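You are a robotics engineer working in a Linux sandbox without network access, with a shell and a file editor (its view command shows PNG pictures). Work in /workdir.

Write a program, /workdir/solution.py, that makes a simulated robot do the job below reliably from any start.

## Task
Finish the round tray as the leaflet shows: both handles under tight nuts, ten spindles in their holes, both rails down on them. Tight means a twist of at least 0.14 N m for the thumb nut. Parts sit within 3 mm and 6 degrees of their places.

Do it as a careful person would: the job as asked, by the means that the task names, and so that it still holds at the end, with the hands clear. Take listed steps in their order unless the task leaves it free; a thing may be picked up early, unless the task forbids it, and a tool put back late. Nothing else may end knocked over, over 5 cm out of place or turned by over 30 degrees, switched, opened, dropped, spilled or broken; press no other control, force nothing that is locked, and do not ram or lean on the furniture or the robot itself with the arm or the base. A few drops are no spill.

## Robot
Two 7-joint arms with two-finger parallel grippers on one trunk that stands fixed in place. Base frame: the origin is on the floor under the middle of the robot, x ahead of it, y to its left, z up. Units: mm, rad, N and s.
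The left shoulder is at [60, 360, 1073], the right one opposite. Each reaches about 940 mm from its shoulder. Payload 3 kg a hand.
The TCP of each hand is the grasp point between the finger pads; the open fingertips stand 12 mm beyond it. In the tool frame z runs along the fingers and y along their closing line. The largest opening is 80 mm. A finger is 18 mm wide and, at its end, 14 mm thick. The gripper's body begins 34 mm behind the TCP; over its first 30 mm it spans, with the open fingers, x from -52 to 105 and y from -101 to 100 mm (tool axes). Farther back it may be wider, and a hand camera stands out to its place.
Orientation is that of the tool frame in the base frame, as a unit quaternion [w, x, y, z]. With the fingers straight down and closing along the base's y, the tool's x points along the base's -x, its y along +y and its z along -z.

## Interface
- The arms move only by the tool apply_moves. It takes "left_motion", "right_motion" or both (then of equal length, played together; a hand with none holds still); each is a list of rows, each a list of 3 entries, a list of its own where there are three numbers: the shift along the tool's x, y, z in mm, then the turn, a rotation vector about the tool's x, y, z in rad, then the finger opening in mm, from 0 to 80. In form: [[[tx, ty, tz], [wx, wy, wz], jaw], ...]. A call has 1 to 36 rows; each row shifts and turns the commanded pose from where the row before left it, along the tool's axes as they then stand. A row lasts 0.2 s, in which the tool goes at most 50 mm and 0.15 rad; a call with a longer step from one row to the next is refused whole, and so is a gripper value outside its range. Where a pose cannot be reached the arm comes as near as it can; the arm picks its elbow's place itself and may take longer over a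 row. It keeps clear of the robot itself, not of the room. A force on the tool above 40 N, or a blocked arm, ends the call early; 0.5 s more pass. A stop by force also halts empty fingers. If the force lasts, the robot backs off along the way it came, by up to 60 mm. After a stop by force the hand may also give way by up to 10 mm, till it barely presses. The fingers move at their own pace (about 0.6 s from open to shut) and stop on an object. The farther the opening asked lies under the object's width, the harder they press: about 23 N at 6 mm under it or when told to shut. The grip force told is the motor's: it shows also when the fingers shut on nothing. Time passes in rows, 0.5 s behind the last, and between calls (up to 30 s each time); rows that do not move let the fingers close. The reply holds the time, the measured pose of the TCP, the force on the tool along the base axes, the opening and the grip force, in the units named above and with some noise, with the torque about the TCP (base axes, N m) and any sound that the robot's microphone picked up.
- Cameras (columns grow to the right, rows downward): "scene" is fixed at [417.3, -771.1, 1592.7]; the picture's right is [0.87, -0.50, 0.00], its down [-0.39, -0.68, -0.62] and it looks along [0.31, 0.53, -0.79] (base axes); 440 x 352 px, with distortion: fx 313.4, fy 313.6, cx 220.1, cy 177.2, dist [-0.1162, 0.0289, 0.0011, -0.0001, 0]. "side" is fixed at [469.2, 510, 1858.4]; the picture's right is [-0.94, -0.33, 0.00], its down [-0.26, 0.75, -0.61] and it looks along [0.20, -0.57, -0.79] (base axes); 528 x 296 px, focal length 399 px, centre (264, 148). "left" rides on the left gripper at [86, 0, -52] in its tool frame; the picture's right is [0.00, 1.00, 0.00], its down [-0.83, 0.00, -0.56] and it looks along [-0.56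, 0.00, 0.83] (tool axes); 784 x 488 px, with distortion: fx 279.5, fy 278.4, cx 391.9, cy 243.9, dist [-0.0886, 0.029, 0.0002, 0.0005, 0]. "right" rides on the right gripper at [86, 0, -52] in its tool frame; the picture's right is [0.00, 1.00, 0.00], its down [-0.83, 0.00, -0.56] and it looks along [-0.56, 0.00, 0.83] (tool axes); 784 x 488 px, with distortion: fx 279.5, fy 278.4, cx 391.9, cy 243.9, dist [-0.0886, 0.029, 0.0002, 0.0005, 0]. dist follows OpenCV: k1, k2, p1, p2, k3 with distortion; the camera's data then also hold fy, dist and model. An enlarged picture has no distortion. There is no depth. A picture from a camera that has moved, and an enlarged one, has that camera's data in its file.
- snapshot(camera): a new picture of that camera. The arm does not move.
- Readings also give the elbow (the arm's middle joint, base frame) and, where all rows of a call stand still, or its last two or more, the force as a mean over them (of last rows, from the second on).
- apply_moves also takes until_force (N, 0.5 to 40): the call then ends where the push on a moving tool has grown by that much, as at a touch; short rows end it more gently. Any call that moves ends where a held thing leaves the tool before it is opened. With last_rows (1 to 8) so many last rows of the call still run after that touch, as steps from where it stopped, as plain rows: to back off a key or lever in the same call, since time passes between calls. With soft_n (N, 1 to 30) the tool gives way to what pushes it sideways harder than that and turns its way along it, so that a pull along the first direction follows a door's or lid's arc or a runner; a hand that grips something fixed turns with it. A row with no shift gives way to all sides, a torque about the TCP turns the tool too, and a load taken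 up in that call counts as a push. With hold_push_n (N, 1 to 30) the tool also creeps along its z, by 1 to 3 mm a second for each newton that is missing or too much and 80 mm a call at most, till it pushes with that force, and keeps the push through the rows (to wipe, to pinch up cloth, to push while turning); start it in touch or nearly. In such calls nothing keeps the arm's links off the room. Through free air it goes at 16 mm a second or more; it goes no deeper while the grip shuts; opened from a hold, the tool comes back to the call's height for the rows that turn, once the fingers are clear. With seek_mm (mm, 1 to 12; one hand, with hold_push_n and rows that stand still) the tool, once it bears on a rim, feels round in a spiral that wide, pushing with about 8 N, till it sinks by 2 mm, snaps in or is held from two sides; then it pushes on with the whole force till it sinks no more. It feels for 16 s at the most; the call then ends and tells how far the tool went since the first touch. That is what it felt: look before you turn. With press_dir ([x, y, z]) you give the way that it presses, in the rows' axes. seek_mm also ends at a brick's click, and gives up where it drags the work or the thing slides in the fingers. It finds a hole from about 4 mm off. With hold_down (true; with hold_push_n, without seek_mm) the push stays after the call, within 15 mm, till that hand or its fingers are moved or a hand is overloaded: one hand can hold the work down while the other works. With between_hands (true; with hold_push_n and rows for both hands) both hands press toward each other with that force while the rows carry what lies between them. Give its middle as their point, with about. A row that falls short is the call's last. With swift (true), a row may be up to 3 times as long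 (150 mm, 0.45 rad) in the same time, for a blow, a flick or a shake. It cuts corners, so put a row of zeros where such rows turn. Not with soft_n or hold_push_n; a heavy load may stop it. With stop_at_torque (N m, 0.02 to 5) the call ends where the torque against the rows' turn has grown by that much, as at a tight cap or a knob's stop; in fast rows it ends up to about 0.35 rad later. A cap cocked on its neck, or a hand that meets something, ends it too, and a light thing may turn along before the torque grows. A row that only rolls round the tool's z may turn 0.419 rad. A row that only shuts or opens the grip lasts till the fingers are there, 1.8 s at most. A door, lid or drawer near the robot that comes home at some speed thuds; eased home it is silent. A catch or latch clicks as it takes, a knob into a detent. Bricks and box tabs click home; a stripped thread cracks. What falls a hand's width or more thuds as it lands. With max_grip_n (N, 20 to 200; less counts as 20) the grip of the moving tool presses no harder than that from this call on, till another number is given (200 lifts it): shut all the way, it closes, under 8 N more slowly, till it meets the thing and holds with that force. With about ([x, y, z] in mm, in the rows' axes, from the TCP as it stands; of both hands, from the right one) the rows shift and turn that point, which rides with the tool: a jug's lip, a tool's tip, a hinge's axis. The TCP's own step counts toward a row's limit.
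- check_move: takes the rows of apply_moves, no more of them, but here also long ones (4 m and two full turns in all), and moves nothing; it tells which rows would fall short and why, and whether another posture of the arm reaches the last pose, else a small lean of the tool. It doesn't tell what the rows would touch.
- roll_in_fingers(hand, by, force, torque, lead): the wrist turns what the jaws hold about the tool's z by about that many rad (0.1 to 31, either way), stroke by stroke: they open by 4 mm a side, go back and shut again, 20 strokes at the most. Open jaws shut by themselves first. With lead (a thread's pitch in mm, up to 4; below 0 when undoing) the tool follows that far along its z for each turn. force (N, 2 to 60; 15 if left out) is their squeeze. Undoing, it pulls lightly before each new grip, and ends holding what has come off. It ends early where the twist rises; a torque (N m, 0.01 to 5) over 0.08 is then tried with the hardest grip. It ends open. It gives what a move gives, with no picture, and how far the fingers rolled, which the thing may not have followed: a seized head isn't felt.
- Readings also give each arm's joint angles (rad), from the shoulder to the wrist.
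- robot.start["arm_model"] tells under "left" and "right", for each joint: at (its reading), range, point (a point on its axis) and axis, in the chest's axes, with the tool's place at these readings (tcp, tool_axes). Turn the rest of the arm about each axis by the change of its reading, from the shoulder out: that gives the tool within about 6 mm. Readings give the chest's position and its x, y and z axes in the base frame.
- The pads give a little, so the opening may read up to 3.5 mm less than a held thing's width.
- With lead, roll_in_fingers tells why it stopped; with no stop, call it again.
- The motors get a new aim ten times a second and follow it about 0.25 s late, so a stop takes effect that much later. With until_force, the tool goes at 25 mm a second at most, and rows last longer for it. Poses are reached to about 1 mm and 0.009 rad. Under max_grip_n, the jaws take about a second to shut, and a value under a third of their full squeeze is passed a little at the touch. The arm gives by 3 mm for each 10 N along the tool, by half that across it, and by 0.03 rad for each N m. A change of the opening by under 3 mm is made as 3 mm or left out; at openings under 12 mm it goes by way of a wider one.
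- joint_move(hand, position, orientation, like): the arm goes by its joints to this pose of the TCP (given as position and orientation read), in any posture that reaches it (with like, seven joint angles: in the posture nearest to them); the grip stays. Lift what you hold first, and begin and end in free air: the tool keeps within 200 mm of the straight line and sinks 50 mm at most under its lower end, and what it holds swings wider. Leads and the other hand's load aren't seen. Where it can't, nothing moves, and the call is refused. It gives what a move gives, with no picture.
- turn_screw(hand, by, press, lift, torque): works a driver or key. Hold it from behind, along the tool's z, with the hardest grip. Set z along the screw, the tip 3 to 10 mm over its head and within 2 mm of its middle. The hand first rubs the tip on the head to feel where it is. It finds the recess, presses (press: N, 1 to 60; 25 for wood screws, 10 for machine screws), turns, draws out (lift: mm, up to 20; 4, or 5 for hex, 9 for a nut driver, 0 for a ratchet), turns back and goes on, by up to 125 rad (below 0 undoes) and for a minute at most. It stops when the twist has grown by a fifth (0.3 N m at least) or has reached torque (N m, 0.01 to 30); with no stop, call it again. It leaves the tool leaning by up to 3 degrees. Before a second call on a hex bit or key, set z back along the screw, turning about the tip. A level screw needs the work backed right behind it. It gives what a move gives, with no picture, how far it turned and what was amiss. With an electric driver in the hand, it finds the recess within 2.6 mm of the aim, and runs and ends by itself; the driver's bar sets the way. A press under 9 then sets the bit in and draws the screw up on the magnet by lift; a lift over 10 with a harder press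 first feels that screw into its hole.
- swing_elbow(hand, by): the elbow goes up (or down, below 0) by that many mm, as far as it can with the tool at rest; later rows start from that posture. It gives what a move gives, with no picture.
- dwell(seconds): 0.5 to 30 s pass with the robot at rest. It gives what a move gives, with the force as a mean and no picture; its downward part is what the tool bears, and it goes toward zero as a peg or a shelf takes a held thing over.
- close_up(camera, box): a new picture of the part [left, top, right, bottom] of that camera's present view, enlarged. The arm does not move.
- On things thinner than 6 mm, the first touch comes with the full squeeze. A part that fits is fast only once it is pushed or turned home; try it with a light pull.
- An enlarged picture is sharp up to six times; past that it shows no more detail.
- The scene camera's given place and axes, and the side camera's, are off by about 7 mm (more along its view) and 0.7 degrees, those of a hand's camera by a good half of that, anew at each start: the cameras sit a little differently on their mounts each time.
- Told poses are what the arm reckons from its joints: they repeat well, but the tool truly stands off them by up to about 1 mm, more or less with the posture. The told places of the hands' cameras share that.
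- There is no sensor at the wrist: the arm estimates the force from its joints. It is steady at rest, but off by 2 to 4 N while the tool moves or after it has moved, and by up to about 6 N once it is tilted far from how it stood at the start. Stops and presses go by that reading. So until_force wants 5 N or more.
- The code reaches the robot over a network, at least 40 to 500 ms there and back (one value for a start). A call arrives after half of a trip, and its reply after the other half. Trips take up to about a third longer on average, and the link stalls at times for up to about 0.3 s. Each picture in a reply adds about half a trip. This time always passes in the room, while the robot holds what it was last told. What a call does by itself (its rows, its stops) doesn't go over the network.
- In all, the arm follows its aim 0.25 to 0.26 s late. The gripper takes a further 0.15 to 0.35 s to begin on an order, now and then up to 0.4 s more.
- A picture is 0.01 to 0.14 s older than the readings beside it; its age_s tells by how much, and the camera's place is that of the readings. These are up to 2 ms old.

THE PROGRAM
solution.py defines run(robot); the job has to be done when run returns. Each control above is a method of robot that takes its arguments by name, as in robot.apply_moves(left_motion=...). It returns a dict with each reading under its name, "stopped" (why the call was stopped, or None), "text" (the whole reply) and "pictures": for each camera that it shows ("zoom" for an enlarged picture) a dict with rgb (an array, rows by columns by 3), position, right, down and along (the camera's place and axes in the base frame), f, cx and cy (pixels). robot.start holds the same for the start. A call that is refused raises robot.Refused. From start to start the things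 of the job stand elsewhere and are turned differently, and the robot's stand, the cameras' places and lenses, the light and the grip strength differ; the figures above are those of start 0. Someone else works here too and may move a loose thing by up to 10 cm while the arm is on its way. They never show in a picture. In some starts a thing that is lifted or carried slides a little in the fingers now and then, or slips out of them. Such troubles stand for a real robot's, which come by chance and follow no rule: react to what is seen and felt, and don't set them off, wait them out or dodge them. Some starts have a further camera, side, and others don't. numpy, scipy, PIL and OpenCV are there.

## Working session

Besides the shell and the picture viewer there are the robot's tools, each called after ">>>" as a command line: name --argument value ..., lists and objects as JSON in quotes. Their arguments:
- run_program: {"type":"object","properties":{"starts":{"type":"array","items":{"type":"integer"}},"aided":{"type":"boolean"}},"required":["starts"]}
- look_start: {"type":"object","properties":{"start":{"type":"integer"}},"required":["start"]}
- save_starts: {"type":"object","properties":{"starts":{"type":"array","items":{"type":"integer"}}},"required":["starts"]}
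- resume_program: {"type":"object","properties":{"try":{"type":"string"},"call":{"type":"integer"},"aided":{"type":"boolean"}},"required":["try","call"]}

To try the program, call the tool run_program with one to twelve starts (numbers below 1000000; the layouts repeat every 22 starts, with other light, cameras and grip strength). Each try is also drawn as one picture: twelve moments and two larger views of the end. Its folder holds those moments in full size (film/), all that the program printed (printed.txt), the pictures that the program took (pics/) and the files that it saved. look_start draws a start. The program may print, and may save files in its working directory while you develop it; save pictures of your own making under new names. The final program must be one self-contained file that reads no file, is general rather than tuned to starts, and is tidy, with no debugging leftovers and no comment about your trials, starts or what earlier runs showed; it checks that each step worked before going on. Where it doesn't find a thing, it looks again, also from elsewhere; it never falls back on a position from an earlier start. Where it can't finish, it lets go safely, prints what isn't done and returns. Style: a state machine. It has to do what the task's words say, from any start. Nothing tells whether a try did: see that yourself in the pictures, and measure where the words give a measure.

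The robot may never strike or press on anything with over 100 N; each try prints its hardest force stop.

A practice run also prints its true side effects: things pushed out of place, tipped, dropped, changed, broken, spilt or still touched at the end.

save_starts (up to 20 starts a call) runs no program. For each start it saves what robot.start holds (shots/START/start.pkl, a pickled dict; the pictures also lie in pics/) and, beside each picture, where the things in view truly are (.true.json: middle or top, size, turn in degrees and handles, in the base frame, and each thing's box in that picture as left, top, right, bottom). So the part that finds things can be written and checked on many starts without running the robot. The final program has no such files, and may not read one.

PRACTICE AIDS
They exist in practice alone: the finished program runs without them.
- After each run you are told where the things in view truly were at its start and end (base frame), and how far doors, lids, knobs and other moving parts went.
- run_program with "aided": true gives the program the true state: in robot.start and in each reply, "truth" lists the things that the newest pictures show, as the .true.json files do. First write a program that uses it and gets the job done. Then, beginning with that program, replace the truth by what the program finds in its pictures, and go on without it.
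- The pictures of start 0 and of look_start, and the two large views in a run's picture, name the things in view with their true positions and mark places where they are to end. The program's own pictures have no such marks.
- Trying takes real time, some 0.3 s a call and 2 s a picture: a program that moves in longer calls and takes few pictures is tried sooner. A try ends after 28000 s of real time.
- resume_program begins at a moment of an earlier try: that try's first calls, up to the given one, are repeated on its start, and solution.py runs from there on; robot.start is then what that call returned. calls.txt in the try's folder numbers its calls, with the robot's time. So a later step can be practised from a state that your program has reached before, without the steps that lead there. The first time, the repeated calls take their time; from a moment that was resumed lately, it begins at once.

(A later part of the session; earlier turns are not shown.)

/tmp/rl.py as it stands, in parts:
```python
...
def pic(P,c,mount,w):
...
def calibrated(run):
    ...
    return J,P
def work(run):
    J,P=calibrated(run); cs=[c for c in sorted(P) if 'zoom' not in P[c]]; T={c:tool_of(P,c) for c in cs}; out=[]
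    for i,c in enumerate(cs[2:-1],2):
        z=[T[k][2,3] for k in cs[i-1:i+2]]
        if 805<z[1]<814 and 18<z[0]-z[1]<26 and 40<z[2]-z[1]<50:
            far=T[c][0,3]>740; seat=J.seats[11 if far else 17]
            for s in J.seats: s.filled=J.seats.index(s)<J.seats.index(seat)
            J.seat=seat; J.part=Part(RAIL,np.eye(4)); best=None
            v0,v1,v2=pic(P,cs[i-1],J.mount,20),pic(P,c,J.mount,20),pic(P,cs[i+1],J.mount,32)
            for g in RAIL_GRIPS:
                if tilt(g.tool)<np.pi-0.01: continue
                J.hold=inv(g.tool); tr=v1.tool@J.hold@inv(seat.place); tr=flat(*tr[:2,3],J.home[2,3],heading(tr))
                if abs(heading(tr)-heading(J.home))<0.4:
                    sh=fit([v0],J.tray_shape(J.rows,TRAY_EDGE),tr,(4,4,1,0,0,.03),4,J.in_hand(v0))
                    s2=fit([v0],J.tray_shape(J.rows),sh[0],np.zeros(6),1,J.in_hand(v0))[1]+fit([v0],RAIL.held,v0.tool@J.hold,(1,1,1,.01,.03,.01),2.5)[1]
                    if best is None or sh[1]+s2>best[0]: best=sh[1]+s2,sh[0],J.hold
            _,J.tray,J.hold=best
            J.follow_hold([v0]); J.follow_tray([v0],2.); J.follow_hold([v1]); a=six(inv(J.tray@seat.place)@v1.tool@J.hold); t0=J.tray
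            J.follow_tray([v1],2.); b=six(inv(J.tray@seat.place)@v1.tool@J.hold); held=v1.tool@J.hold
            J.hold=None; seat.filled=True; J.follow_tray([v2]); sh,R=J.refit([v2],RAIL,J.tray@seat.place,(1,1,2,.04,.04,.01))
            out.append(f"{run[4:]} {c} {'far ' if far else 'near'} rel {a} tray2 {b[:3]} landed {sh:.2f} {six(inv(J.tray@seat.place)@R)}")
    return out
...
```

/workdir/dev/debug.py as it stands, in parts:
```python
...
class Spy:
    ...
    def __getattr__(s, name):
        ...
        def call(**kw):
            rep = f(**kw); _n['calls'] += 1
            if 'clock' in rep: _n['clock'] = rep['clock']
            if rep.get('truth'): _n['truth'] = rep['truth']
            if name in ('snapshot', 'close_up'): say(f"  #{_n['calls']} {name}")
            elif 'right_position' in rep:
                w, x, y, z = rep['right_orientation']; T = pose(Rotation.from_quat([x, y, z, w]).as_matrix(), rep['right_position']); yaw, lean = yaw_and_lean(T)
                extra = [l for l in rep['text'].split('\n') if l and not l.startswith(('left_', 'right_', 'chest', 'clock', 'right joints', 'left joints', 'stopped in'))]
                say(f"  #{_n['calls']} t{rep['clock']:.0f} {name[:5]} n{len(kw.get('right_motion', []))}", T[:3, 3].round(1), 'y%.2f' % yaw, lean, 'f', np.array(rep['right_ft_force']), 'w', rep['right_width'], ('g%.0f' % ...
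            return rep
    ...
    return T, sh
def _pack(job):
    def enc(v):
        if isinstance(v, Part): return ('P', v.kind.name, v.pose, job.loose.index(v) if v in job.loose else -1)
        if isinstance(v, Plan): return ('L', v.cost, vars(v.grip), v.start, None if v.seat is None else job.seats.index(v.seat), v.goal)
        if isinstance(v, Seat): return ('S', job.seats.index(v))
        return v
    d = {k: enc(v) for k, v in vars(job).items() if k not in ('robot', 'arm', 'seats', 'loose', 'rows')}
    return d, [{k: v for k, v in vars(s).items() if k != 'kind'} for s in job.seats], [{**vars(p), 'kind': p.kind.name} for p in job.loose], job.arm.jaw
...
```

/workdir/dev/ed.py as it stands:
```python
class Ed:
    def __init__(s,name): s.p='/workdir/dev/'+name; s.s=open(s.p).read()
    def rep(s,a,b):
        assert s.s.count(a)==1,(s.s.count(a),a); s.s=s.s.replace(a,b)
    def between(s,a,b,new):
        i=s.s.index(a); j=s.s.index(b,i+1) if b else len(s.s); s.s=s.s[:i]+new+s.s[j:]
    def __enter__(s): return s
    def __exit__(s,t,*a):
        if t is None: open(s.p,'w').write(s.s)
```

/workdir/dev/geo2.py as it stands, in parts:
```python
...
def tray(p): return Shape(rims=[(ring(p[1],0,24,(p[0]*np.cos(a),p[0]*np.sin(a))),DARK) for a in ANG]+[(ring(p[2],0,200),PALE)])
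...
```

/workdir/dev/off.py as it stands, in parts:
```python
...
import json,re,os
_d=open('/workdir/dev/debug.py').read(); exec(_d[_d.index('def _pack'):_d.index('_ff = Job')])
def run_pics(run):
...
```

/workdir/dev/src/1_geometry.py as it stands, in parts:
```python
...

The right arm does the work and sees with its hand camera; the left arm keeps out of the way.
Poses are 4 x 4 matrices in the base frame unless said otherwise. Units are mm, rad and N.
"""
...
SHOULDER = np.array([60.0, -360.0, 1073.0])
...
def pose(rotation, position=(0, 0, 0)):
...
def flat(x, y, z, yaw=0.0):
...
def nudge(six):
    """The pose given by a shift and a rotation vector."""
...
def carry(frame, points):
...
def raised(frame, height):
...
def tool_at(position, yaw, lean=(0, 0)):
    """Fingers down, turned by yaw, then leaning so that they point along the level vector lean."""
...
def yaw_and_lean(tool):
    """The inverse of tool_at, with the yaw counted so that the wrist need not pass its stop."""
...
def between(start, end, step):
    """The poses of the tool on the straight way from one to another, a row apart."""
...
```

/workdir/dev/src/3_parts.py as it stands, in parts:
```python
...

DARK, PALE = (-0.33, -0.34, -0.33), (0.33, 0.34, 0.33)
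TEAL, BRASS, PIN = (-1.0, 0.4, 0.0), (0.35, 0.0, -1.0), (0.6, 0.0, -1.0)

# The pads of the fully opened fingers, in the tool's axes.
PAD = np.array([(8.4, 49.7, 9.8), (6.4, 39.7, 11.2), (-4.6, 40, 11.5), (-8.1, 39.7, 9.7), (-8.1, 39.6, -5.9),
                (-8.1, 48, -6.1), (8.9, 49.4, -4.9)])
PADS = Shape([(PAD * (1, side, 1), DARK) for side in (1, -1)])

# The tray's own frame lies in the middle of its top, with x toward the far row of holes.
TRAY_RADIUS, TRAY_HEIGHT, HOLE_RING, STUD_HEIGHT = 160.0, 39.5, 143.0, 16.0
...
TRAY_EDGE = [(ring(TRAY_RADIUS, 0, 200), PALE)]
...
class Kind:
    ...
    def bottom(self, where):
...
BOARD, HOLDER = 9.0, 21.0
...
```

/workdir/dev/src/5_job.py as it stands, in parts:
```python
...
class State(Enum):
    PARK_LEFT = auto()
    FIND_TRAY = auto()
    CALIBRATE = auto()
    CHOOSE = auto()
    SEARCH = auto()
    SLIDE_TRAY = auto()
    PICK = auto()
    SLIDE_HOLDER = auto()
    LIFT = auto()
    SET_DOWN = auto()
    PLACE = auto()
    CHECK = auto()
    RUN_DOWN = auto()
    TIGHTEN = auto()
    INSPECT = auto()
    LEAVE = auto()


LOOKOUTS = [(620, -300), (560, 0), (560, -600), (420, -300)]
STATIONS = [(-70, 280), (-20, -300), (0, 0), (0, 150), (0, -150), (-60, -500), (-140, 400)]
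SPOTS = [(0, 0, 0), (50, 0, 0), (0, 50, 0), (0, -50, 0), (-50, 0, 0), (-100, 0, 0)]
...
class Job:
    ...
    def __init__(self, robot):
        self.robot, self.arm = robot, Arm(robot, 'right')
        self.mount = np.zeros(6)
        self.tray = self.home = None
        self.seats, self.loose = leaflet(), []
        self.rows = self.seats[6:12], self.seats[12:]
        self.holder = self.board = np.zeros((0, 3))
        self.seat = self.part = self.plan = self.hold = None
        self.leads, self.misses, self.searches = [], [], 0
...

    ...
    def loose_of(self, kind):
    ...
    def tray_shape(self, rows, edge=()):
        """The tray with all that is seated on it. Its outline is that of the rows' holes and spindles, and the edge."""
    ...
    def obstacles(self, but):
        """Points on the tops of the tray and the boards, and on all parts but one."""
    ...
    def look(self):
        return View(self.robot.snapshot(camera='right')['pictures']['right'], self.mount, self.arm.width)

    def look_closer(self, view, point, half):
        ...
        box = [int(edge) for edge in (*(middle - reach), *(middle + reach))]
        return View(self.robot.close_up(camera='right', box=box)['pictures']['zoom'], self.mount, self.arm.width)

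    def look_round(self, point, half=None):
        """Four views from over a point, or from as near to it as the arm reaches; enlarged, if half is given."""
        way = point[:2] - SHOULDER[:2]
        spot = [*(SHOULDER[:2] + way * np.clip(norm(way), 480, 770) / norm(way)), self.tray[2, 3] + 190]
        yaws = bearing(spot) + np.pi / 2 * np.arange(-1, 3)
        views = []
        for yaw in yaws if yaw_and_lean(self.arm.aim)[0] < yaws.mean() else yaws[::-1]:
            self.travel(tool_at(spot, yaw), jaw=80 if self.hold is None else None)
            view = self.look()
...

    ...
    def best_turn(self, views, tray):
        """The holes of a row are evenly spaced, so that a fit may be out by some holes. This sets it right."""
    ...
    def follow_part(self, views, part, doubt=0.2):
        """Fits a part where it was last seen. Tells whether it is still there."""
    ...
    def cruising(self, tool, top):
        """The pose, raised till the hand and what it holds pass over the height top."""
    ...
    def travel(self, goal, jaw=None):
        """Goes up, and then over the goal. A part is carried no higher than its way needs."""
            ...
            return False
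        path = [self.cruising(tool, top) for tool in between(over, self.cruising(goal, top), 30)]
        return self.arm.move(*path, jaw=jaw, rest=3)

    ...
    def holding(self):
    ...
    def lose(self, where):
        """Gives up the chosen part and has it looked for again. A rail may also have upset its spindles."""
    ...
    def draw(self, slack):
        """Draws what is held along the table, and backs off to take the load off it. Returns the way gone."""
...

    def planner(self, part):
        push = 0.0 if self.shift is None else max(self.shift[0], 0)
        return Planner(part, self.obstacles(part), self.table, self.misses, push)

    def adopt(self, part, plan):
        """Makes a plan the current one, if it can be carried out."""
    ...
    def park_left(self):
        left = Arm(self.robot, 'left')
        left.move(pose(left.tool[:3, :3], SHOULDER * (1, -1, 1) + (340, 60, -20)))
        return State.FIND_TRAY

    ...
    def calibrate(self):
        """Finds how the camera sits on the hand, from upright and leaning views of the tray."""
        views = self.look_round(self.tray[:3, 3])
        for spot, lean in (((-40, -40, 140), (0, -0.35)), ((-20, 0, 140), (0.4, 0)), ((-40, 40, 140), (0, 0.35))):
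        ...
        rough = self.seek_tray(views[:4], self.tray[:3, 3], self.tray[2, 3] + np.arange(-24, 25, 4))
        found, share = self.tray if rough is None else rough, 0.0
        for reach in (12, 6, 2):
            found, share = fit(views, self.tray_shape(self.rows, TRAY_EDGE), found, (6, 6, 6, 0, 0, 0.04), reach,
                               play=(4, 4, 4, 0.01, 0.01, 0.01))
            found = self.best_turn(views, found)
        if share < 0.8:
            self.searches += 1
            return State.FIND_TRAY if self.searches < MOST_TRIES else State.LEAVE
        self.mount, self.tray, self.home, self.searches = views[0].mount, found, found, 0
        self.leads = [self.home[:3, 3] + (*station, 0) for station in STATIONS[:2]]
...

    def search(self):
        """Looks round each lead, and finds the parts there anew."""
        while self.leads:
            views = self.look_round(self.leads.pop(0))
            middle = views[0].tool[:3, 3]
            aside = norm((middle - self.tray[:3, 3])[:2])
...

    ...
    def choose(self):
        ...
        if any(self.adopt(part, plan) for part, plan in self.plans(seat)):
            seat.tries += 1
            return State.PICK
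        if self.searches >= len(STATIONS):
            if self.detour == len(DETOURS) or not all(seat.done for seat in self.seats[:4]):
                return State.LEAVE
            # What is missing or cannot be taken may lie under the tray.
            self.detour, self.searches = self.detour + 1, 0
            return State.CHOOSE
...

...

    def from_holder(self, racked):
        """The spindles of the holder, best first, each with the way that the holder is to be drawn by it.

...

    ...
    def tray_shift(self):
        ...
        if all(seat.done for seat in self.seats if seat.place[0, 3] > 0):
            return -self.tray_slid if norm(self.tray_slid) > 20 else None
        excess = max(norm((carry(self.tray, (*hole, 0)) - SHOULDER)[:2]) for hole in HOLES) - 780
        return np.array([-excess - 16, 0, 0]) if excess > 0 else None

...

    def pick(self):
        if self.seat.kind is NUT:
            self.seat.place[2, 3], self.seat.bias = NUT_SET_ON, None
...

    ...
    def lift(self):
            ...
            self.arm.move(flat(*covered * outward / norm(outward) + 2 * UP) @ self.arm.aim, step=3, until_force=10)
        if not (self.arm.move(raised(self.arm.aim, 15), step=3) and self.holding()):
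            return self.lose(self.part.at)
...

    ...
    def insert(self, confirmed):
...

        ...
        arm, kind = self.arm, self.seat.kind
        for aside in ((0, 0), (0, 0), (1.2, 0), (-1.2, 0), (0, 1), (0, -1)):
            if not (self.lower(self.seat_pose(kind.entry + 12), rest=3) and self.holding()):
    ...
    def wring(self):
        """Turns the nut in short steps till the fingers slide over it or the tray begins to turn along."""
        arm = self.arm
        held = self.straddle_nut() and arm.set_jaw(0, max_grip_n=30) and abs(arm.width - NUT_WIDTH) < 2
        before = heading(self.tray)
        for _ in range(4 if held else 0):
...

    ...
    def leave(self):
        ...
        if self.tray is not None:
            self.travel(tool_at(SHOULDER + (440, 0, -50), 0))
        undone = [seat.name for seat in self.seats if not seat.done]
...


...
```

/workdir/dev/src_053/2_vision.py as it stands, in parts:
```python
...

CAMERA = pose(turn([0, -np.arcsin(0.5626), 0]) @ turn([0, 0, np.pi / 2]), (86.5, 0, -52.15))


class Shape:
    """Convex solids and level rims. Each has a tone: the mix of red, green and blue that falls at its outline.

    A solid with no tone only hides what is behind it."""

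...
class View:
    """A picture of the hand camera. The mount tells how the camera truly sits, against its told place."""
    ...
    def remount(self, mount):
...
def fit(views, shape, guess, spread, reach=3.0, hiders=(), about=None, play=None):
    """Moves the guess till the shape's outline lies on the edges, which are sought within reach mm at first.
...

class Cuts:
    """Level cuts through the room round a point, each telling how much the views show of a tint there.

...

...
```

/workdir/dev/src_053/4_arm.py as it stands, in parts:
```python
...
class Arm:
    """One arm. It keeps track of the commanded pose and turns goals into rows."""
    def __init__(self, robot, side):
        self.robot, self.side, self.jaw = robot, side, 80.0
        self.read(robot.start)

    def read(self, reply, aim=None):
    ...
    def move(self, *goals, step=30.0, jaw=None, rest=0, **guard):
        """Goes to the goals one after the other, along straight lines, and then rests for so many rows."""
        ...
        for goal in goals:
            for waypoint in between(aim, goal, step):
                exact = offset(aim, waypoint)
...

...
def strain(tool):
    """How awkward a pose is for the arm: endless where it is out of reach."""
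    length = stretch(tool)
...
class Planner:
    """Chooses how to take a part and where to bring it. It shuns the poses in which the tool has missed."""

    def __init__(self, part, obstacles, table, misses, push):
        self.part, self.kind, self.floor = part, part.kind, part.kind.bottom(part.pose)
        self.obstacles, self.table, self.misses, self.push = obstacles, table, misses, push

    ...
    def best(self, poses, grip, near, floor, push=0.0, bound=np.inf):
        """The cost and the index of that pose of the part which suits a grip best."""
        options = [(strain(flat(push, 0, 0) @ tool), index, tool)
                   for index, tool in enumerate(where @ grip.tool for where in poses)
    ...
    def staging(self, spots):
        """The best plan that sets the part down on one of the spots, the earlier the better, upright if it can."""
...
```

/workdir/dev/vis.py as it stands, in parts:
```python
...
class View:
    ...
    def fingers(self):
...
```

View /tmp/a.png

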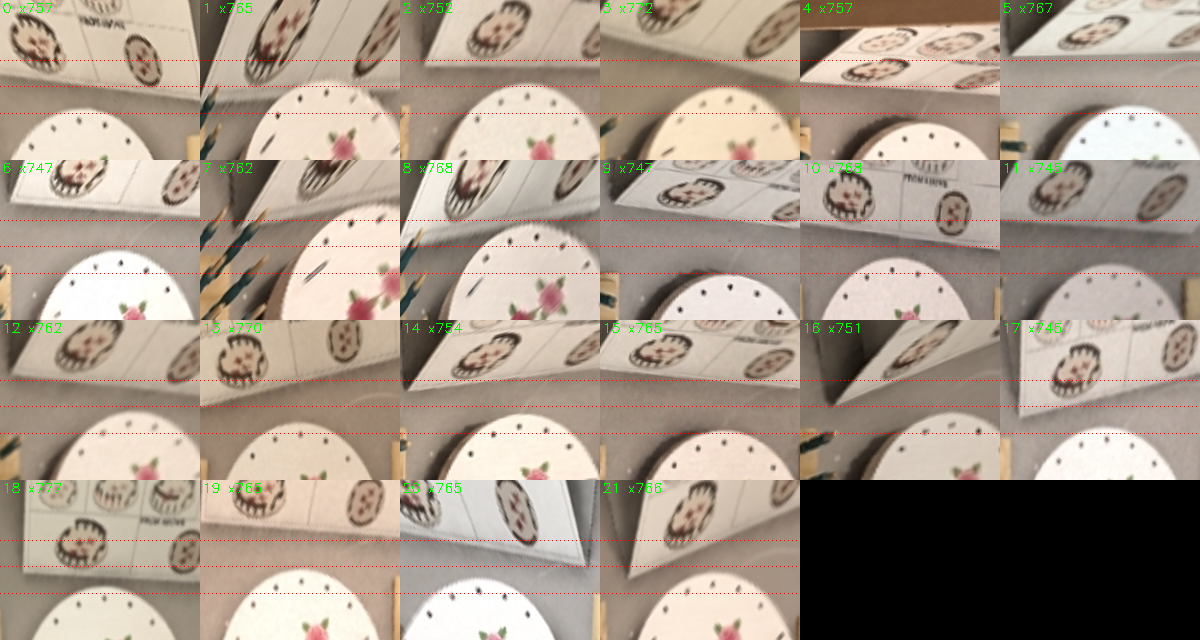

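```bash
cd /workdir/dev; python3 - <<'E'
exec(open('/workdir/dev/ed.py').read())
with Ed('src/1_geometry.py') as e:
    e.rep('The right arm does the work and sees with its hand camera; the left arm keeps out of the way.\n',
          'The right arm does the work and sees with its hand camera; the left one only fetches what has rolled to its side.\n')
with Ed('src/3_parts.py') as e:
    e.rep('''
# The pads of the fully opened fingers, in the tool's axes.
PAD = np.array([(8.4, 49.7, 9.8), (6.4, 39.7, 11.2), (-4.6, 40, 11.5), (-8.1, 39.7, 9.7), (-8.1, 39.6, -5.9),
                (-8.1, 48, -6.1), (8.9, 49.4, -4.9)])
PADS = Shape([(PAD * (1, side, 1), DARK) for side in (1, -1)])
''','')
    e.rep('''DARK, PALE = (-0.33, -0.34, -0.33), (0.33, 0.34, 0.33)
''','')
with Ed('src/2_vision.py') as e:
    e.rep('''(86.5, 0, -52.15))
''','''(86.5, 0, -52.15))
DARK, PALE = (-0.33, -0.34, -0.33), (0.33, 0.34, 0.33)

# The pad of a fully opened finger, in the tool's axes.
PAD = np.array([(8.4, 49.7, 9.8), (6.4, 39.7, 11.2), (-4.6, 40, 11.5), (-8.1, 39.7, 9.7), (-8.1, 39.6, -5.9),
                (-8.1, 48, -6.1), (8.9, 49.4, -4.9)])
''')
    e.rep('''class Cuts:
''','''def remount_by_pads(views, reach):
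    """Sets where the camera sits on the hand by the pads of the open fingers, which stand still in all views."""
    still, pads = copy(views[0]), Shape([(PAD * (1, side, 1), DARK) for side in (1, -1)])
    still.rgb, still.fingers = np.median([view.rgb for view in views], axis=0), []
    if fit([still], pads, still.tool, np.zeros(6), reach, play=(3, 3, 3, 0, 0, 0))[1] > 0.7:
        for view in views:
            view.remount(still.mount)


class Cuts:
''')
with Ed('src/4_arm.py') as e:
    e.rep('''        self.robot, self.side, self.jaw = robot, side, 80.0
        self.read(robot.start)
''','''        self.robot, self.side, self.jaw, self.mount = robot, side, 80.0, np.zeros(6)
        self.mirror = np.diag([1, 1 if side == 'right' else -1, 1, 1])
        self.read(robot.start)

    def mirrored(self, tool):
        """The arms are mirror images. This turns a pose of this arm into that of the right one, and back."""
        return self.mirror @ tool @ self.mirror

    def way(self, start, end, step):
        return [self.mirrored(tool) for tool in between(self.mirrored(start), self.mirrored(end), step)]
''')
    e.rep('for waypoint in between(aim, goal, step):','for waypoint in self.way(aim, goal, step):')
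    e.rep('''    def __init__(self, part, obstacles, table, misses, push):
        self.part, self.kind, self.floor = part, part.kind, part.kind.bottom(part.pose)
''','''    def __init__(self, arm, part, obstacles, table, misses, push):
        self.arm, self.part, self.kind, self.floor = arm, part, part.kind, part.kind.bottom(part.pose)
''')
    e.rep('(strain(flat(push, 0, 0) @ tool), index, tool)','(strain(self.arm.mirrored(flat(push, 0, 0) @ tool)), index, tool)')
    e.rep('"""How awkward a pose is for the arm: endless','"""How awkward a pose is for the right arm: endless')
with Ed('src/5_job.py') as e:
    e.rep('''    SLIDE_TRAY = auto()
''','''    SLIDE_TRAY = auto()
    CHANGE_ARMS = auto()
''')
    e.rep('''LOOKOUTS = [''','''PARKED = tool_at(SHOULDER + (340, -60, -20), 0)
LOOKOUTS = [''')
    e.rep('''        self.robot, self.arm = robot, Arm(robot, 'right')
        self.mount = np.zeros(6)
''','''        self.robot, self.arm, self.idle = robot, Arm(robot, 'right'), Arm(robot, 'left')
''')
    e.rep('''        return View(self.robot.snapshot(camera='right')['pictures']['right'], self.mount, self.arm.width)
''','''        arm = self.arm
        return View(self.robot.snapshot(camera=arm.side)['pictures'][arm.side], arm.mount, arm.width)
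''')
    e.rep('''        return View(self.robot.close_up(camera='right', box=box)['pictures']['zoom'], self.mount, self.arm.width)
''','''        return View(self.robot.close_up(camera=self.arm.side, box=box)['pictures']['zoom'], view.mount, self.arm.width)
''')
    e.rep('''        way = point[:2] - SHOULDER[:2]
''','''        arm = self.arm
        way = (carry(arm.mirror, point) - SHOULDER)[:2]
''')
    e.rep('''        for yaw in yaws if yaw_and_lean(self.arm.aim)[0] < yaws.mean() else yaws[::-1]:
            self.travel(tool_at(spot, yaw), jaw=''','''        for yaw in yaws if yaw_and_lean(arm.mirrored(arm.aim))[0] < yaws.mean() else yaws[::-1]:
            self.travel(arm.mirrored(tool_at(spot, yaw)), jaw=''')
    e.rep('for tool in between(over, self.cruising(goal, top), 30)]','for tool in self.arm.way(over, self.cruising(goal, top), 30)]')
    e.rep('''    def planner(self, part):
        push = 0.0 if self.shift is None else max(self.shift[0], 0)
        return Planner(part, self.obstacles(part), self.table, self.misses, push)
''','''    def planner(self, part, arm=None):
        push = 0.0 if self.shift is None else max(self.shift[0], 0)
        return Planner(arm or self.arm, part, self.obstacles(part), self.table, self.misses, push)
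''')
    e.rep('''        left = Arm(self.robot, 'left')
        left.move(pose(left.tool[:3, :3], SHOULDER * (1, -1, 1) + (340, 60, -20)))
''','''        self.idle.move(self.idle.mirrored(PARKED))
''')
    e.rep('''        """Finds how the camera sits on the hand, from upright and leaning views of the tray."""
''','''        """Finds how the camera sits on the hand, from upright and leaning views of the tray and the fingers."""
''')
    e.rep('''        found, share = self.tray if rough is None else rough, 0.0
        for reach in (12, 6, 2):
            found, share = fit(views, self.tray_shape(self.rows, TRAY_EDGE), found, (6, 6, 6, 0, 0, 0.04), reach,
                               play=(4, 4, 4, 0.01, 0.01, 0.01))
            found = self.best_turn(views, found)
''','''        found, share, shape = self.tray if rough is None else rough, 0.0, self.tray_shape(self.rows, TRAY_EDGE)
        for reach in (12, 6, 2):
            found, _ = fit(views, shape, found, (6, 6, 6, 0, 0, 0.04), reach, play=(4, 4, 4, 0.01, 0.01, 0.01))
            found = self.best_turn(views, found)
        for reach in (5, 2, 2):
            remount_by_pads(views, reach)
            found, share = fit(views, shape, found, (3, 3, 3, 0, 0, 0.01), 3, play=(0, 0, 0, 0.01, 0.01, 0.01))
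''')
    e.rep('self.mount, self.tray, self.home, self.searches = views[0].mount','self.arm.mount, self.tray, self.home, self.searches = views[0].mount')
    e.rep('''        """Looks round each lead, and finds the parts there anew."""
''','''        """Looks round each lead, and finds the parts there anew."""
        if self.arm.side == 'left':
            return State.CHANGE_ARMS
''')
    e.rep('''            seat.tries += 1
            return State.PICK
        if self.searches >= len(STATIONS):
''','''            seat.tries += 1
            return State.PICK
        if any(self.adopt(part, self.fetching(part)) for part in self.loose_of(seat.kind)):
            seat.tries += 1
            return State.CHANGE_ARMS
        if self.searches >= len(STATIONS):
''')
    e.rep('''    def from_holder(self, racked):
''','''    def fetching(self, part):
        """A plan by which the left arm brings a part to the near corner of the holder, or else to the tray."""
        top = self.holder[self.holder[:, 2] > self.table + BOARD + 1]
        spots = [top.mean(0) - (35, 35, 0)] if len(top) else []
        return self.planner(part, self.idle).staging([*spots, *carry(self.tray, SPOTS)])

    def from_holder(self, racked):
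''')
    e.rep('''            return -self.tray_slid if norm(self.tray_slid) > 20 else None
''','''            # Pushed by one handle, it falls a little short.
            return (15, 0, 0) - self.tray_slid if norm(self.tray_slid) > 20 else None
''')
    e.rep('''    def pick(self):
''','''    def change_arms(self):
        """Parks the arm at work and goes on with the other. The left one only fetches the chosen part."""
        self.travel(self.arm.mirrored(PARKED))
        self.arm, self.idle = self.idle, self.arm
        if self.arm.side == 'right':
            return State.SEARCH
        views = self.look_round(self.part.at)
        for reach in (7, 3):
            remount_by_pads(views, reach)
        self.arm.mount = views[0].mount
        return State.PICK if self.follow_part(views, self.part) else self.lose(self.part.at)

    def pick(self):
''')
    e.rep('''self.arm.move(raised(self.arm.aim, 15), step=3) and self.holding()''','''self.arm.move(raised(self.arm.aim, 15), step=3, until_force=15) and self.holding()''')
    e.rep('''(1.2, 0), (-1.2, 0), (0, 1), (0, -1)):''','''(1.2, 0), (-1.2, 0), (0, 1), (0, -1), (2.4, 0), (-2.4, 0)):''')
    e.rep('self.travel(tool_at(SHOULDER + (440, 0, -50), 0))','self.travel(self.arm.mirrored(PARKED))')
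with Ed('debug.py') as e:
    e.rep('''            elif 'right_position' in rep:
                w, x, y, z = rep['right_orientation']; T = pose(Rotation.from_quat([x, y, z, w]).as_matrix(), rep['right_position'])''','''            elif 'right_position' in rep:
                sd = 'left' if 'left_motion' in kw else 'right'
                w, x, y, z = rep[sd + '_orientation']; T = pose(Rotation.from_quat([x, y, z, w]).as_matrix(), rep[sd + '_position'])''')
    e.rep('''{name[:5]} n{len(kw.get('right_motion', []))}"''','''{name[:5]}{'L' * (sd == 'left')} n{len(kw.get(sd + '_motion', []))}"''')
    e.rep('''np.array(rep['right_ft_force']), 'w', rep['right_width'], ('g%.0f' % rep['right_grip_force']) if rep['right_grip_force'] > 5''','''np.array(rep[sd + '_ft_force']), 'w', rep[sd + '_width'], ('g%.0f' % rep[sd + '_grip_force']) if rep[sd + '_grip_force'] > 5''')
    e.rep("if k not in ('robot', 'arm', 'seats', 'loose', 'rows')}","if k not in ('robot', 'arm', 'idle', 'seats', 'loose', 'rows')}; d['mount'] = job.arm.mount")
    e.rep("def _pack(job):","Job.mount = property(lambda j: j.arm.mount, lambda j, m: setattr(j.arm, 'mount', m))\ndef _pack(job):")
with Ed('off.py') as e:
    e.rep("_d.index('def _pack')","_d.index('Job.mount = ')")
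E
grep -n "self\.mount\|'right'" src/5_job.py; python3 build.py final; python3 lint.py | grep -v never
```

```text
37:        self.robot, self.arm, self.idle = robot, Arm(robot, 'right'), Arm(robot, 'left')
599:        if self.arm.side == 'right':
780:            arm.read(self.robot.roll_in_fingers(hand='right', by=2 * STROKE, lead=PITCH, torque=NUT_TWIST))
unused {'run'}
unknown attrs set()
long lines []
```

```bash
cd /workdir/dev; python3 - <<'E'
exec(open('/workdir/dev/ed.py').read())
with Ed('src/5_job.py') as e:
    e.rep('step=3, until_force=15) and self.holding()','step=3) and self.holding()')
E
cat /tmp/x13.py; cat /tmp/x12.py; cat st.sh lg.sh; cat > /tmp/lp.py <<'E'
src=open('/tmp/rl.py').read(); exec(src[:src.index('def work')])
def work(run):
    J,P=calibrated(run); cs=sorted(P)[2:9]
    views=[pic(P,c,J.mount,80) for c in cs]; found=J.tray; shape=J.tray_shape(J.rows,TRAY_EDGE)
    for reach in (5,2,2):
        remount_by_pads(views,reach); found,share=fit(views,shape,found,(3,3,3,0,0,.01),3,play=(0,0,0,.01,.01,.01))
    full=views[0]
    v4=[pic(P,c,np.zeros(6),80) for c in sorted(P)[9:13]]
    for reach in (7,3): remount_by_pads(v4,reach)
    err=lambda p: (carry(nudge(v4[0].mount)@inv(nudge(full.mount)),carry(inv(CAMERA),p))-carry(inv(CAMERA),p))@CAMERA[:3,:3].T
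    return f'{run} {share:.2f} z{found[2,3]:.1f} {full.mount[:3]} {np.degrees(full.mount[3:])} pads-only {v4[0].mount[:3]} err@tcp {err(np.array([0,0,10.]))} @40 {err(np.array([0,0,45.]))} @200 {err(np.array([0,0,200.]))}'
from multiprocessing import Pool
with Pool(2) as p: print('\n'.join(p.map(work,sorted(os.path.basename(d) for d in glob.glob('/workdir/runs/053_*')))))
E
python3 /tmp/lp.py
```

```text
PH = dict(todo=None, rng=np.random.default_rng(int(time.time() * 1000) % 1000003))
_place = Job.place
def place(self):
    arm, rng, name = self.arm, PH['rng'], self.seat.name
    if PH['todo'] is None: PH['todo'] = list(rng.choice([s.name for s in self.seats if s.kind is SPINDLE], 4, replace=False))
    if name not in PH['todo'] or abs(self.part.at[2] - self.table - HOLDER - 17) > 4: return _place(self)
    PH['todo'].remove(name); self.seat.tries = 0
    mv, calls = arm.move, []
    arm.move = lambda *goals, **k: (calls.append(goals), True)[1]
    self.travel(self.seat_pose()); del arm.move
    up, path = calls[0][0], calls[-1]; f = rng.uniform(-0.7, 1.0); jaw = self.plan.grip.jaw + 10
    if f < 0 and len(calls) > 1: mv(raised(arm.aim, (up - arm.aim)[2, 3] * (1 + f)), step=18); arm.set_jaw(jaw)
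    else:
        if len(calls) > 1: mv(up, step=18)
        k = max(int(f * 0.8 * len(path)), 0)
        if k > 0: mv(*path[:k])
        mv(*path[k:k + 2], jaw=jaw, rest=2)
    at = arm.tool[:3, 3]
    say('DROP', name, '%.2f' % f, at.round())
    return self.lose(at)
Job.place = place
def HOOK(job, state):
    if _n['calls'] > 2600: say('GIVEUP'); return None
    return state
def HOOK(job, state):
    if state is State.RUN_DOWN:
        job.seat.done = True
        return State.CHOOSE
    if state is State.CHOOSE and all(s.done for s in job.seats[:6]): return None
    return state
#!/bin/bash
# st.sh run : compact state sequence
grep '^==' /workdir/runs/$1/debug.txt | grep -v CHOOSE | awk '{n=$2; sub("SLIDE_","SL",n); sub("RUN_DOWN","RD",n); sub("TIGHTEN","TI",n); sub("SEARCH","SE",n); sub("CHECK","CK",n); sub("PLACE","PL",n); sub("PICK","PK",n); if(n=="LIFT") next; printf "%s%s ", n,$4}'; echo
#!/bin/bash
# lg.sh run from to : the log between two call numbers
awk -v a=$2 -v b=$3 '/^ +#[0-9]+/{n=substr($1,2)+0} /^==/{n=$4+0} n>=a && n<=b' /workdir/runs/$1/debug.txt | grep -vE 'snapshot|close_up' | sed -E 's/ +/ /g; s/\[ /[/g; s/ \]/]/g; s/-0\. /0 /g; s/-0\.\]/0]/g; s/0\. /0 /g; s/0\.\]/0]/g; s/ q6 [0-9.]+//; s/apply //; s/stopped in row/row/; s/\(right hand\)//' | cut -c1-${4:-150}
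053_start67 1.00 z759.5 [-0.53  0.66 -0.93] [ 0.01  0.17 -0.27] pads-only [-0.01  0.64 -0.91] err@tcp [-0.01  0.06  0.01] @40 [-0.01  0.07  0.01] @200 [-0.04  0.11  0.01]
053_start68 0.99 z760.6 [-1.59  4.01 -2.54] [-0.1  -0.18  0.02] pads-only [-1.95  4.18 -2.59] err@tcp [ 0.   -0.03 -0.  ] @40 [ 0.06  0.05 -0.01] @200 [ 0.32  0.42 -0.01]
053_start69 0.88 z759.4 [4.55 0.82 3.71] [ 0.01  0.12 -0.38] pads-only [5.   0.7  3.65] err@tcp [0.15 0.   0.01] @40 [0.14 0.07 0.01] @200 [0.11 0.37 0.01]
053_start70 1.00 z760.0 [ 0.64 -2.83 -4.69] [0.13 0.08 0.07] pads-only [ 0.75 -3.06 -4.6 ] err@tcp [-0.01  0.01 -0.  ] @40 [-0.09 -0.05 -0.  ] @200 [-0.45 -0.34 -0.01]
053_start71 1.00 z759.4 [-0.61 -3.86  5.86] [ 0.16  0.34 -0.05] pads-only [ 0.02 -4.13  5.99] err@tcp [0.   0.05 0.03] @40 [-0.1  -0.11  0.03] @200 [-0.52 -0.79  0.03]
053_start72 1.00 z759.1 [1.05 0.49 4.28] [-0.16  0.08  0.16] pads-only [1.1  0.73 4.17] err@tcp [ 0.02  0.01 -0.  ] @40 [ 0.12 -0.09 -0.  ] @200 [ 0.54 -0.52 -0.  ]
053_start73 1.00 z759.4 [-0.1  -3.77  5.23] [0.11 0.37 0.47] pads-only [0. 0. 0.] err@tcp [-0.28 -0.17 -6.61] @40 [-0.35 -0.52 -6.61] @200 [-0.64 -2.04 -6.62]
053_start74 1.00 z759.6 [ 1.78  2.18 -0.67] [-0.29  0.2   0.03] pads-only [ 2.17  2.75 -0.83] err@tcp [-0.05  0.05 -0.03] @40 [ 0.12 -0.06 -0.03] @200 [ 0.91 -0.56 -0.03]
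053_start75 1.00 z759.8 [-5.16  3.52  2.95] [-0.31  0.05 -0.68] pads-only [-4.39  3.6   3.16] err@tcp [0.1  0.29 0.55] @40 [0.29 0.5  0.54] @200 [1.13 1.43 0.54]
053_start76 0.97 z758.9 [-1.82 -0.33  0.45] [ 0.11  0.06 -0.  ] pads-only [-1.71 -0.51  0.56] err@tcp [-0.02 -0.    0.02] @40 [-0.09 -0.03  0.02] @200 [-0.38 -0.17  0.02]
053_start77 1.00 z759.4 [ 1.49  0.05 -2.53] [-0.06  0.2  -0.13] pads-only [ 1.98  0.14 -2.6 ] err@tcp [ 0.04  0.05 -0.02] @40 [ 0.07 -0.01 -0.02] @200 [ 0.23 -0.25 -0.02]
053_start78 1.00 z760.1 [-2.28 -1.32 -0.49] [ 0.17  0.02 -0.07] pads-only [-2.16 -1.59 -0.36] err@tcp [-0.04  0.04  0.01] @40 [-0.14  0.05  0.01] @200 [-0.59  0.11  0.01]
```

```bash
cd /workdir/dev; python3 - <<'E'
exec(open('/workdir/dev/ed.py').read())
with Ed('src/2_vision.py') as e:
    e.between('def remount_by_pads','class Cuts','''def remount_by_pads(views):
    """Sets where the camera sits on the hand by the pads of the open fingers, which stand still in all views."""
    still, pads = copy(views[0]), Shape([(PAD * (1, side, 1), DARK) for side in (1, -1)])
    still.rgb, still.fingers = np.median([view.rgb for view in views], axis=0), []
    best, mount = 0.67, still.mount
    for depth in (0, 5, -5):
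        still.remount(views[0].mount + (0, 0, depth, 0, 0, 0))
        shares = [fit([still], pads, still.tool, np.zeros(6), reach, play=(3, 3, 3, 0, 0, 0))[1] for reach in (5, 2)]
        if shares[-1] > best + 0.03:
            best, mount = shares[-1], still.mount
    for view in views:
        view.remount(mount)


''')
with Ed('src/5_job.py') as e:
    e.rep('''        for reach in (5, 2, 2):
            remount_by_pads(views, reach)
''','''        for _ in range(3):
            remount_by_pads(views)
''')
    e.rep('''        for reach in (7, 3):
            remount_by_pads(views, reach)
''','''        remount_by_pads(views)
''')
E
sed -i 's/remount_by_pads(views,reach)/remount_by_pads(views)/; s/for reach in (7,3): remount_by_pads(v4,reach)/remount_by_pads(v4)/; s/    for reach in (5,2,2):/    s0=fit(views,shape,found,np.zeros(6),2)[1]\n    for reach in (5,2,2):/; s/{run} {share:.2f}/{run} {s0:.2f} {share:.2f}/; s/runs\/053_\*/runs\/05[13]_*/; s/ @40 {err(np.array(\[0,0,45.\]))}//; s/ pads-only {v4\[0\].mount\[:3\]}//' /tmp/lp.py; time python3 /tmp/lp.py
```

```text
051_start55 1.00 1.00 z759.4 [3.89 3.15 4.39] [ 0.32 -0.33 -0.02] err@tcp [-0.06 -0.12 -0.06] @200 [-1.14  0.83 -0.07]
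051_start56 0.99 0.98 z759.8 [-1.5   2.56  8.57] [0.23 0.12 0.35] err@tcp [-0.24  0.07  0.09] @200 [-0.99 -0.91  0.09]
051_start57 0.96 0.96 z759.9 [3.62 1.54 4.47] [ 0.13  0.06 -0.13] err@tcp [0.01 0.04 0.  ] @200 [-0.42  0.12  0.  ]
051_start58 1.00 1.00 z759.4 [-1.31 -0.18  3.33] [-0.11 -0.11 -0.71] err@tcp [ 0.02  0.3  -0.67] @200 [ 0.37  1.92 -0.67]
051_start59 1.00 1.00 z759.8 [ 5.09 -0.01 -4.76] [ 0.08  0.29 -0.38] err@tcp [-2.74 -5.85  3.79] @200 [-3.01 -5.95  3.79]
051_start60 1.00 0.99 z758.7 [-6.12  4.73 -3.49] [-0.6   0.   -0.16] err@tcp [2.64 6.03 6.42] @200 [4.64 6.31 6.4 ]
051_start61 0.97 0.97 z760.0 [ 3.04 -1.27  0.94] [-0.3   0.2  -0.34] err@tcp [-0.01  0.11  0.03] @200 [0.99 0.2  0.02]
051_start62 1.00 1.00 z759.6 [-1.12  3.08 -2.44] [ 0.3 -0.  -0.2] err@tcp [-0.08  0.04  0.04] @200 [-1.07  0.42  0.04]
051_start63 0.99 0.99 z760.4 [-0.22 -2.45  3.26] [-0.15  0.1   0.31] err@tcp [ 0.01 -0.03  0.08] @200 [ 0.51 -0.88  0.07]
051_start64 1.00 1.00 z759.5 [-2.77 -0.88  0.49] [-0.04 -0.3   0.14] err@tcp [ 0.03 -0.11 -0.01] @200 [ 0.18  0.46 -0.02]
051_start65 1.00 0.99 z759.5 [-0.53  0.7   1.68] [-0.14  0.04  0.24] err@tcp [-0.12 -0.   -0.01] @200 [ 0.34 -0.56 -0.02]
051_start66 1.00 1.00 z759.7 [-1.82  1.64 -9.74] [-0.18  0.03  0.17] err@tcp [-0.03 -0.01 -0.08] @200 [ 0.57 -0.4  -0.08]
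053_start67 1.00 1.00 z759.5 [-0.53  0.66 -0.93] [ 0.01  0.17 -0.27] err@tcp [-0.01  0.06  0.01] @200 [-0.04  0.11  0.01]
053_start68 0.98 0.99 z760.6 [-1.6   4.01 -2.54] [-0.1  -0.18  0.02] err@tcp [ 0.   -0.03 -0.01] @200 [ 0.32  0.42 -0.01]
053_start69 0.89 0.88 z759.4 [4.55 0.82 3.71] [ 0.01  0.12 -0.38] err@tcp [0.15 0.01 0.01] @200 [0.11 0.37 0.01]
053_start70 1.00 1.00 z760.0 [ 0.64 -2.83 -4.7 ] [0.13 0.08 0.07] err@tcp [-0.01  0.01 -0.  ] @200 [-0.45 -0.34 -0.01]
053_start71 1.00 1.00 z759.4 [-0.61 -3.86  5.86] [ 0.16  0.34 -0.05] err@tcp [-0.    0.05  0.03] @200 [-0.52 -0.79  0.03]
053_start72 1.00 1.00 z759.1 [1.05 0.49 4.28] [-0.16  0.08  0.16] err@tcp [ 0.02  0.01 -0.  ] @200 [ 0.54 -0.52 -0.  ]
053_start73 1.00 1.00 z759.4 [-0.1  -3.78  5.23] [0.11 0.37 0.47] err@tcp [-0.28 -0.17 -6.61] @200 [-0.64 -2.04 -6.62]
053_start74 1.00 1.00 z759.6 [ 1.78  2.18 -0.67] [-0.29  0.2   0.03] err@tcp [-0.06  0.06 -0.03] @200 [ 0.9  -0.56 -0.03]
053_start75 1.00 1.00 z759.8 [-5.16  3.52  2.95] [-0.31  0.05 -0.68] err@tcp [ 4.85  4.69 -0.04] @200 [ 5.88  5.82 -0.05]
053_start76 0.97 0.97 z758.9 [-1.82 -0.33  0.46] [ 0.11  0.06 -0.  ] err@tcp [-0.02 -0.    0.02] @200 [-0.38 -0.17  0.02]
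053_start77 1.00 1.00 z759.4 [ 1.49  0.05 -2.53] [-0.06  0.2  -0.13] err@tcp [ 0.04  0.05 -0.02] @200 [ 0.23 -0.25 -0.02]
053_start78 0.99 1.00 z760.1 [-2.28 -1.32 -0.49] [ 0.17  0.02 -0.07] err@tcp [-0.04  0.04  0.01] @200 [-0.59  0.11  0.01]
real	0m53.216s
user	1m42.484s
sys	0m1.928s
```

```bash
cd /workdir/dev; python3 - <<'E'
exec(open('/workdir/dev/ed.py').read())
with Ed('src/2_vision.py') as e:
    e.rep('''    for depth in (0, 5, -5):
        still.remount(views[0].mount + (0, 0, depth, 0, 0, 0))
''','''    for shift in [(0, 0, 0), *product((-4, 4), repeat=3)]:
        still.remount(views[0].mount + (*shift, 0, 0, 0))
''')
E
time python3 /tmp/lp.py | cut -c1-120
```

```text
051_start55 1.00 1.00 z759.4 [3.89 3.15 4.39] [ 0.32 -0.33 -0.02] err@tcp [-0.06 -0.12 -0.06] @200 [-1.14  0.83 -0.07]
051_start56 0.99 0.98 z759.8 [-1.5   2.56  8.57] [0.23 0.12 0.35] err@tcp [-0.24  0.07  0.09] @200 [-0.99 -0.91  0.09]
051_start57 0.96 0.96 z759.9 [3.62 1.54 4.47] [ 0.13  0.06 -0.13] err@tcp [0.01 0.04 0.  ] @200 [-0.42  0.12  0.  ]
051_start58 1.00 1.00 z759.4 [-1.31 -0.18  3.33] [-0.11 -0.11 -0.71] err@tcp [ 0.02  0.3  -0.67] @200 [ 0.37  1.92 -0.67
051_start59 1.00 1.00 z759.8 [ 5.09 -0.01 -4.76] [ 0.08  0.29 -0.38] err@tcp [-0.1   0.12 -0.04] @200 [-0.38  0.03 -0.04
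051_start60 1.00 0.99 z758.7 [-6.12  4.73 -3.49] [-0.6   0.   -0.16] err@tcp [0.03 0.03 0.05] @200 [2.02 0.32 0.04]
051_start61 0.97 0.97 z760.0 [ 3.04 -1.27  0.94] [-0.3   0.2  -0.34] err@tcp [-0.01  0.11  0.03] @200 [0.99 0.2  0.02]
051_start62 1.00 1.00 z759.6 [-1.12  3.08 -2.44] [ 0.3 -0.  -0.2] err@tcp [-0.08  0.04  0.04] @200 [-1.07  0.42  0.04]
051_start63 0.99 0.99 z760.4 [-0.22 -2.45  3.26] [-0.15  0.1   0.31] err@tcp [ 0.01 -0.03  0.08] @200 [ 0.51 -0.88  0.07
051_start64 1.00 1.00 z759.5 [-2.77 -0.88  0.49] [-0.04 -0.3   0.14] err@tcp [ 0.03 -0.11 -0.01] @200 [ 0.18  0.46 -0.02
051_start65 1.00 0.99 z759.5 [-0.53  0.7   1.68] [-0.14  0.04  0.24] err@tcp [-0.12 -0.   -0.01] @200 [ 0.34 -0.56 -0.02
051_start66 1.00 1.00 z759.7 [-1.82  1.64 -9.74] [-0.18  0.03  0.17] err@tcp [-0.03 -0.01 -0.08] @200 [ 0.57 -0.4  -0.08
053_start67 1.00 1.00 z759.5 [-0.53  0.66 -0.93] [ 0.01  0.17 -0.27] err@tcp [-0.01  0.06  0.01] @200 [-0.04  0.11  0.01
053_start68 0.98 0.99 z760.6 [-1.6   4.01 -2.54] [-0.1  -0.18  0.02] err@tcp [ 0.   -0.03 -0.01] @200 [ 0.32  0.42 -0.01
053_start69 0.89 0.88 z759.4 [4.55 0.82 3.71] [ 0.01  0.12 -0.38] err@tcp [0.15 0.01 0.01] @200 [0.11 0.37 0.01]
053_start70 1.00 1.00 z760.0 [ 0.64 -2.83 -4.7 ] [0.13 0.08 0.07] err@tcp [-0.01  0.01 -0.  ] @200 [-0.45 -0.34 -0.01]
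053_start71 1.00 1.00 z759.4 [-0.61 -3.86  5.86] [ 0.16  0.34 -0.05] err@tcp [-0.    0.05  0.03] @200 [-0.52 -0.79  0.03
053_start72 1.00 1.00 z759.1 [1.05 0.49 4.28] [-0.16  0.08  0.16] err@tcp [ 0.02  0.01 -0.  ] @200 [ 0.54 -0.52 -0.  ]
053_start73 1.00 1.00 z759.4 [-0.1  -3.78  5.23] [0.11 0.37 0.47] err@tcp [-0.28 -0.17 -6.61] @200 [-0.64 -2.04 -6.62]
053_start74 1.00 1.00 z759.6 [ 1.78  2.18 -0.67] [-0.29  0.2   0.03] err@tcp [-0.06  0.06 -0.03] @200 [ 0.9  -0.56 -0.03
053_start75 1.00 1.00 z759.8 [-5.16  3.52  2.95] [-0.31  0.05 -0.68] err@tcp [0.09 0.29 0.55] @200 [1.12 1.42 0.54]
053_start76 0.97 0.97 z758.9 [-1.82 -0.33  0.46] [ 0.11  0.06 -0.  ] err@tcp [-0.02 -0.    0.02] @200 [-0.38 -0.17  0.02
053_start77 1.00 1.00 z759.4 [ 1.49  0.05 -2.53] [-0.06  0.2  -0.13] err@tcp [ 0.04  0.05 -0.02] @200 [ 0.23 -0.25 -0.02
053_start78 0.99 1.00 z760.1 [-2.28 -1.32 -0.49] [ 0.17  0.02 -0.07] err@tcp [-0.04  0.04  0.01] @200 [-0.59  0.11  0.01
real	1m2.183s
user	1m59.339s
sys	0m1.905s
```

```bash
cd /workdir; cat > /tmp/p73.py <<'E'
src=open('/tmp/rl.py').read(); exec(src[:src.index('def work')])
J,P=calibrated('053_start73'); print(J.mount); ims=[]
pads=Shape([(PAD * (1, side, 1), DARK) for side in (1, -1)])
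for cs in (sorted(P)[2:9],sorted(P)[9:13]):
    v=[pic(P,c,J.mount,80) for c in cs]; s=copy(v[0]); s.rgb=np.median([x.rgb for x in v],axis=0); s.fingers=[]
    print([fit([s],pads,s.tool,np.zeros(6),r,play=(3,3,3,0,0,0))[1] for r in (5,2)],s.mount)
    ims.append(draw(s,[(pads,s.tool)],2)[420:800,380:1200])
cv2.imwrite('/tmp/a.png',np.vstack(ims))
E
python3 /tmp/p73.py
```

```text
[ 0.6  -3.85  5.07  0.    0.    0.01]
[0.8981481481481481, 0.8981481481481481] [ 0.16 -3.81  5.25  0.    0.    0.01]
[0.9074074074074074, 0.9074074074074074] [ 0.16 -3.85  5.25  0.    0.    0.01]
```

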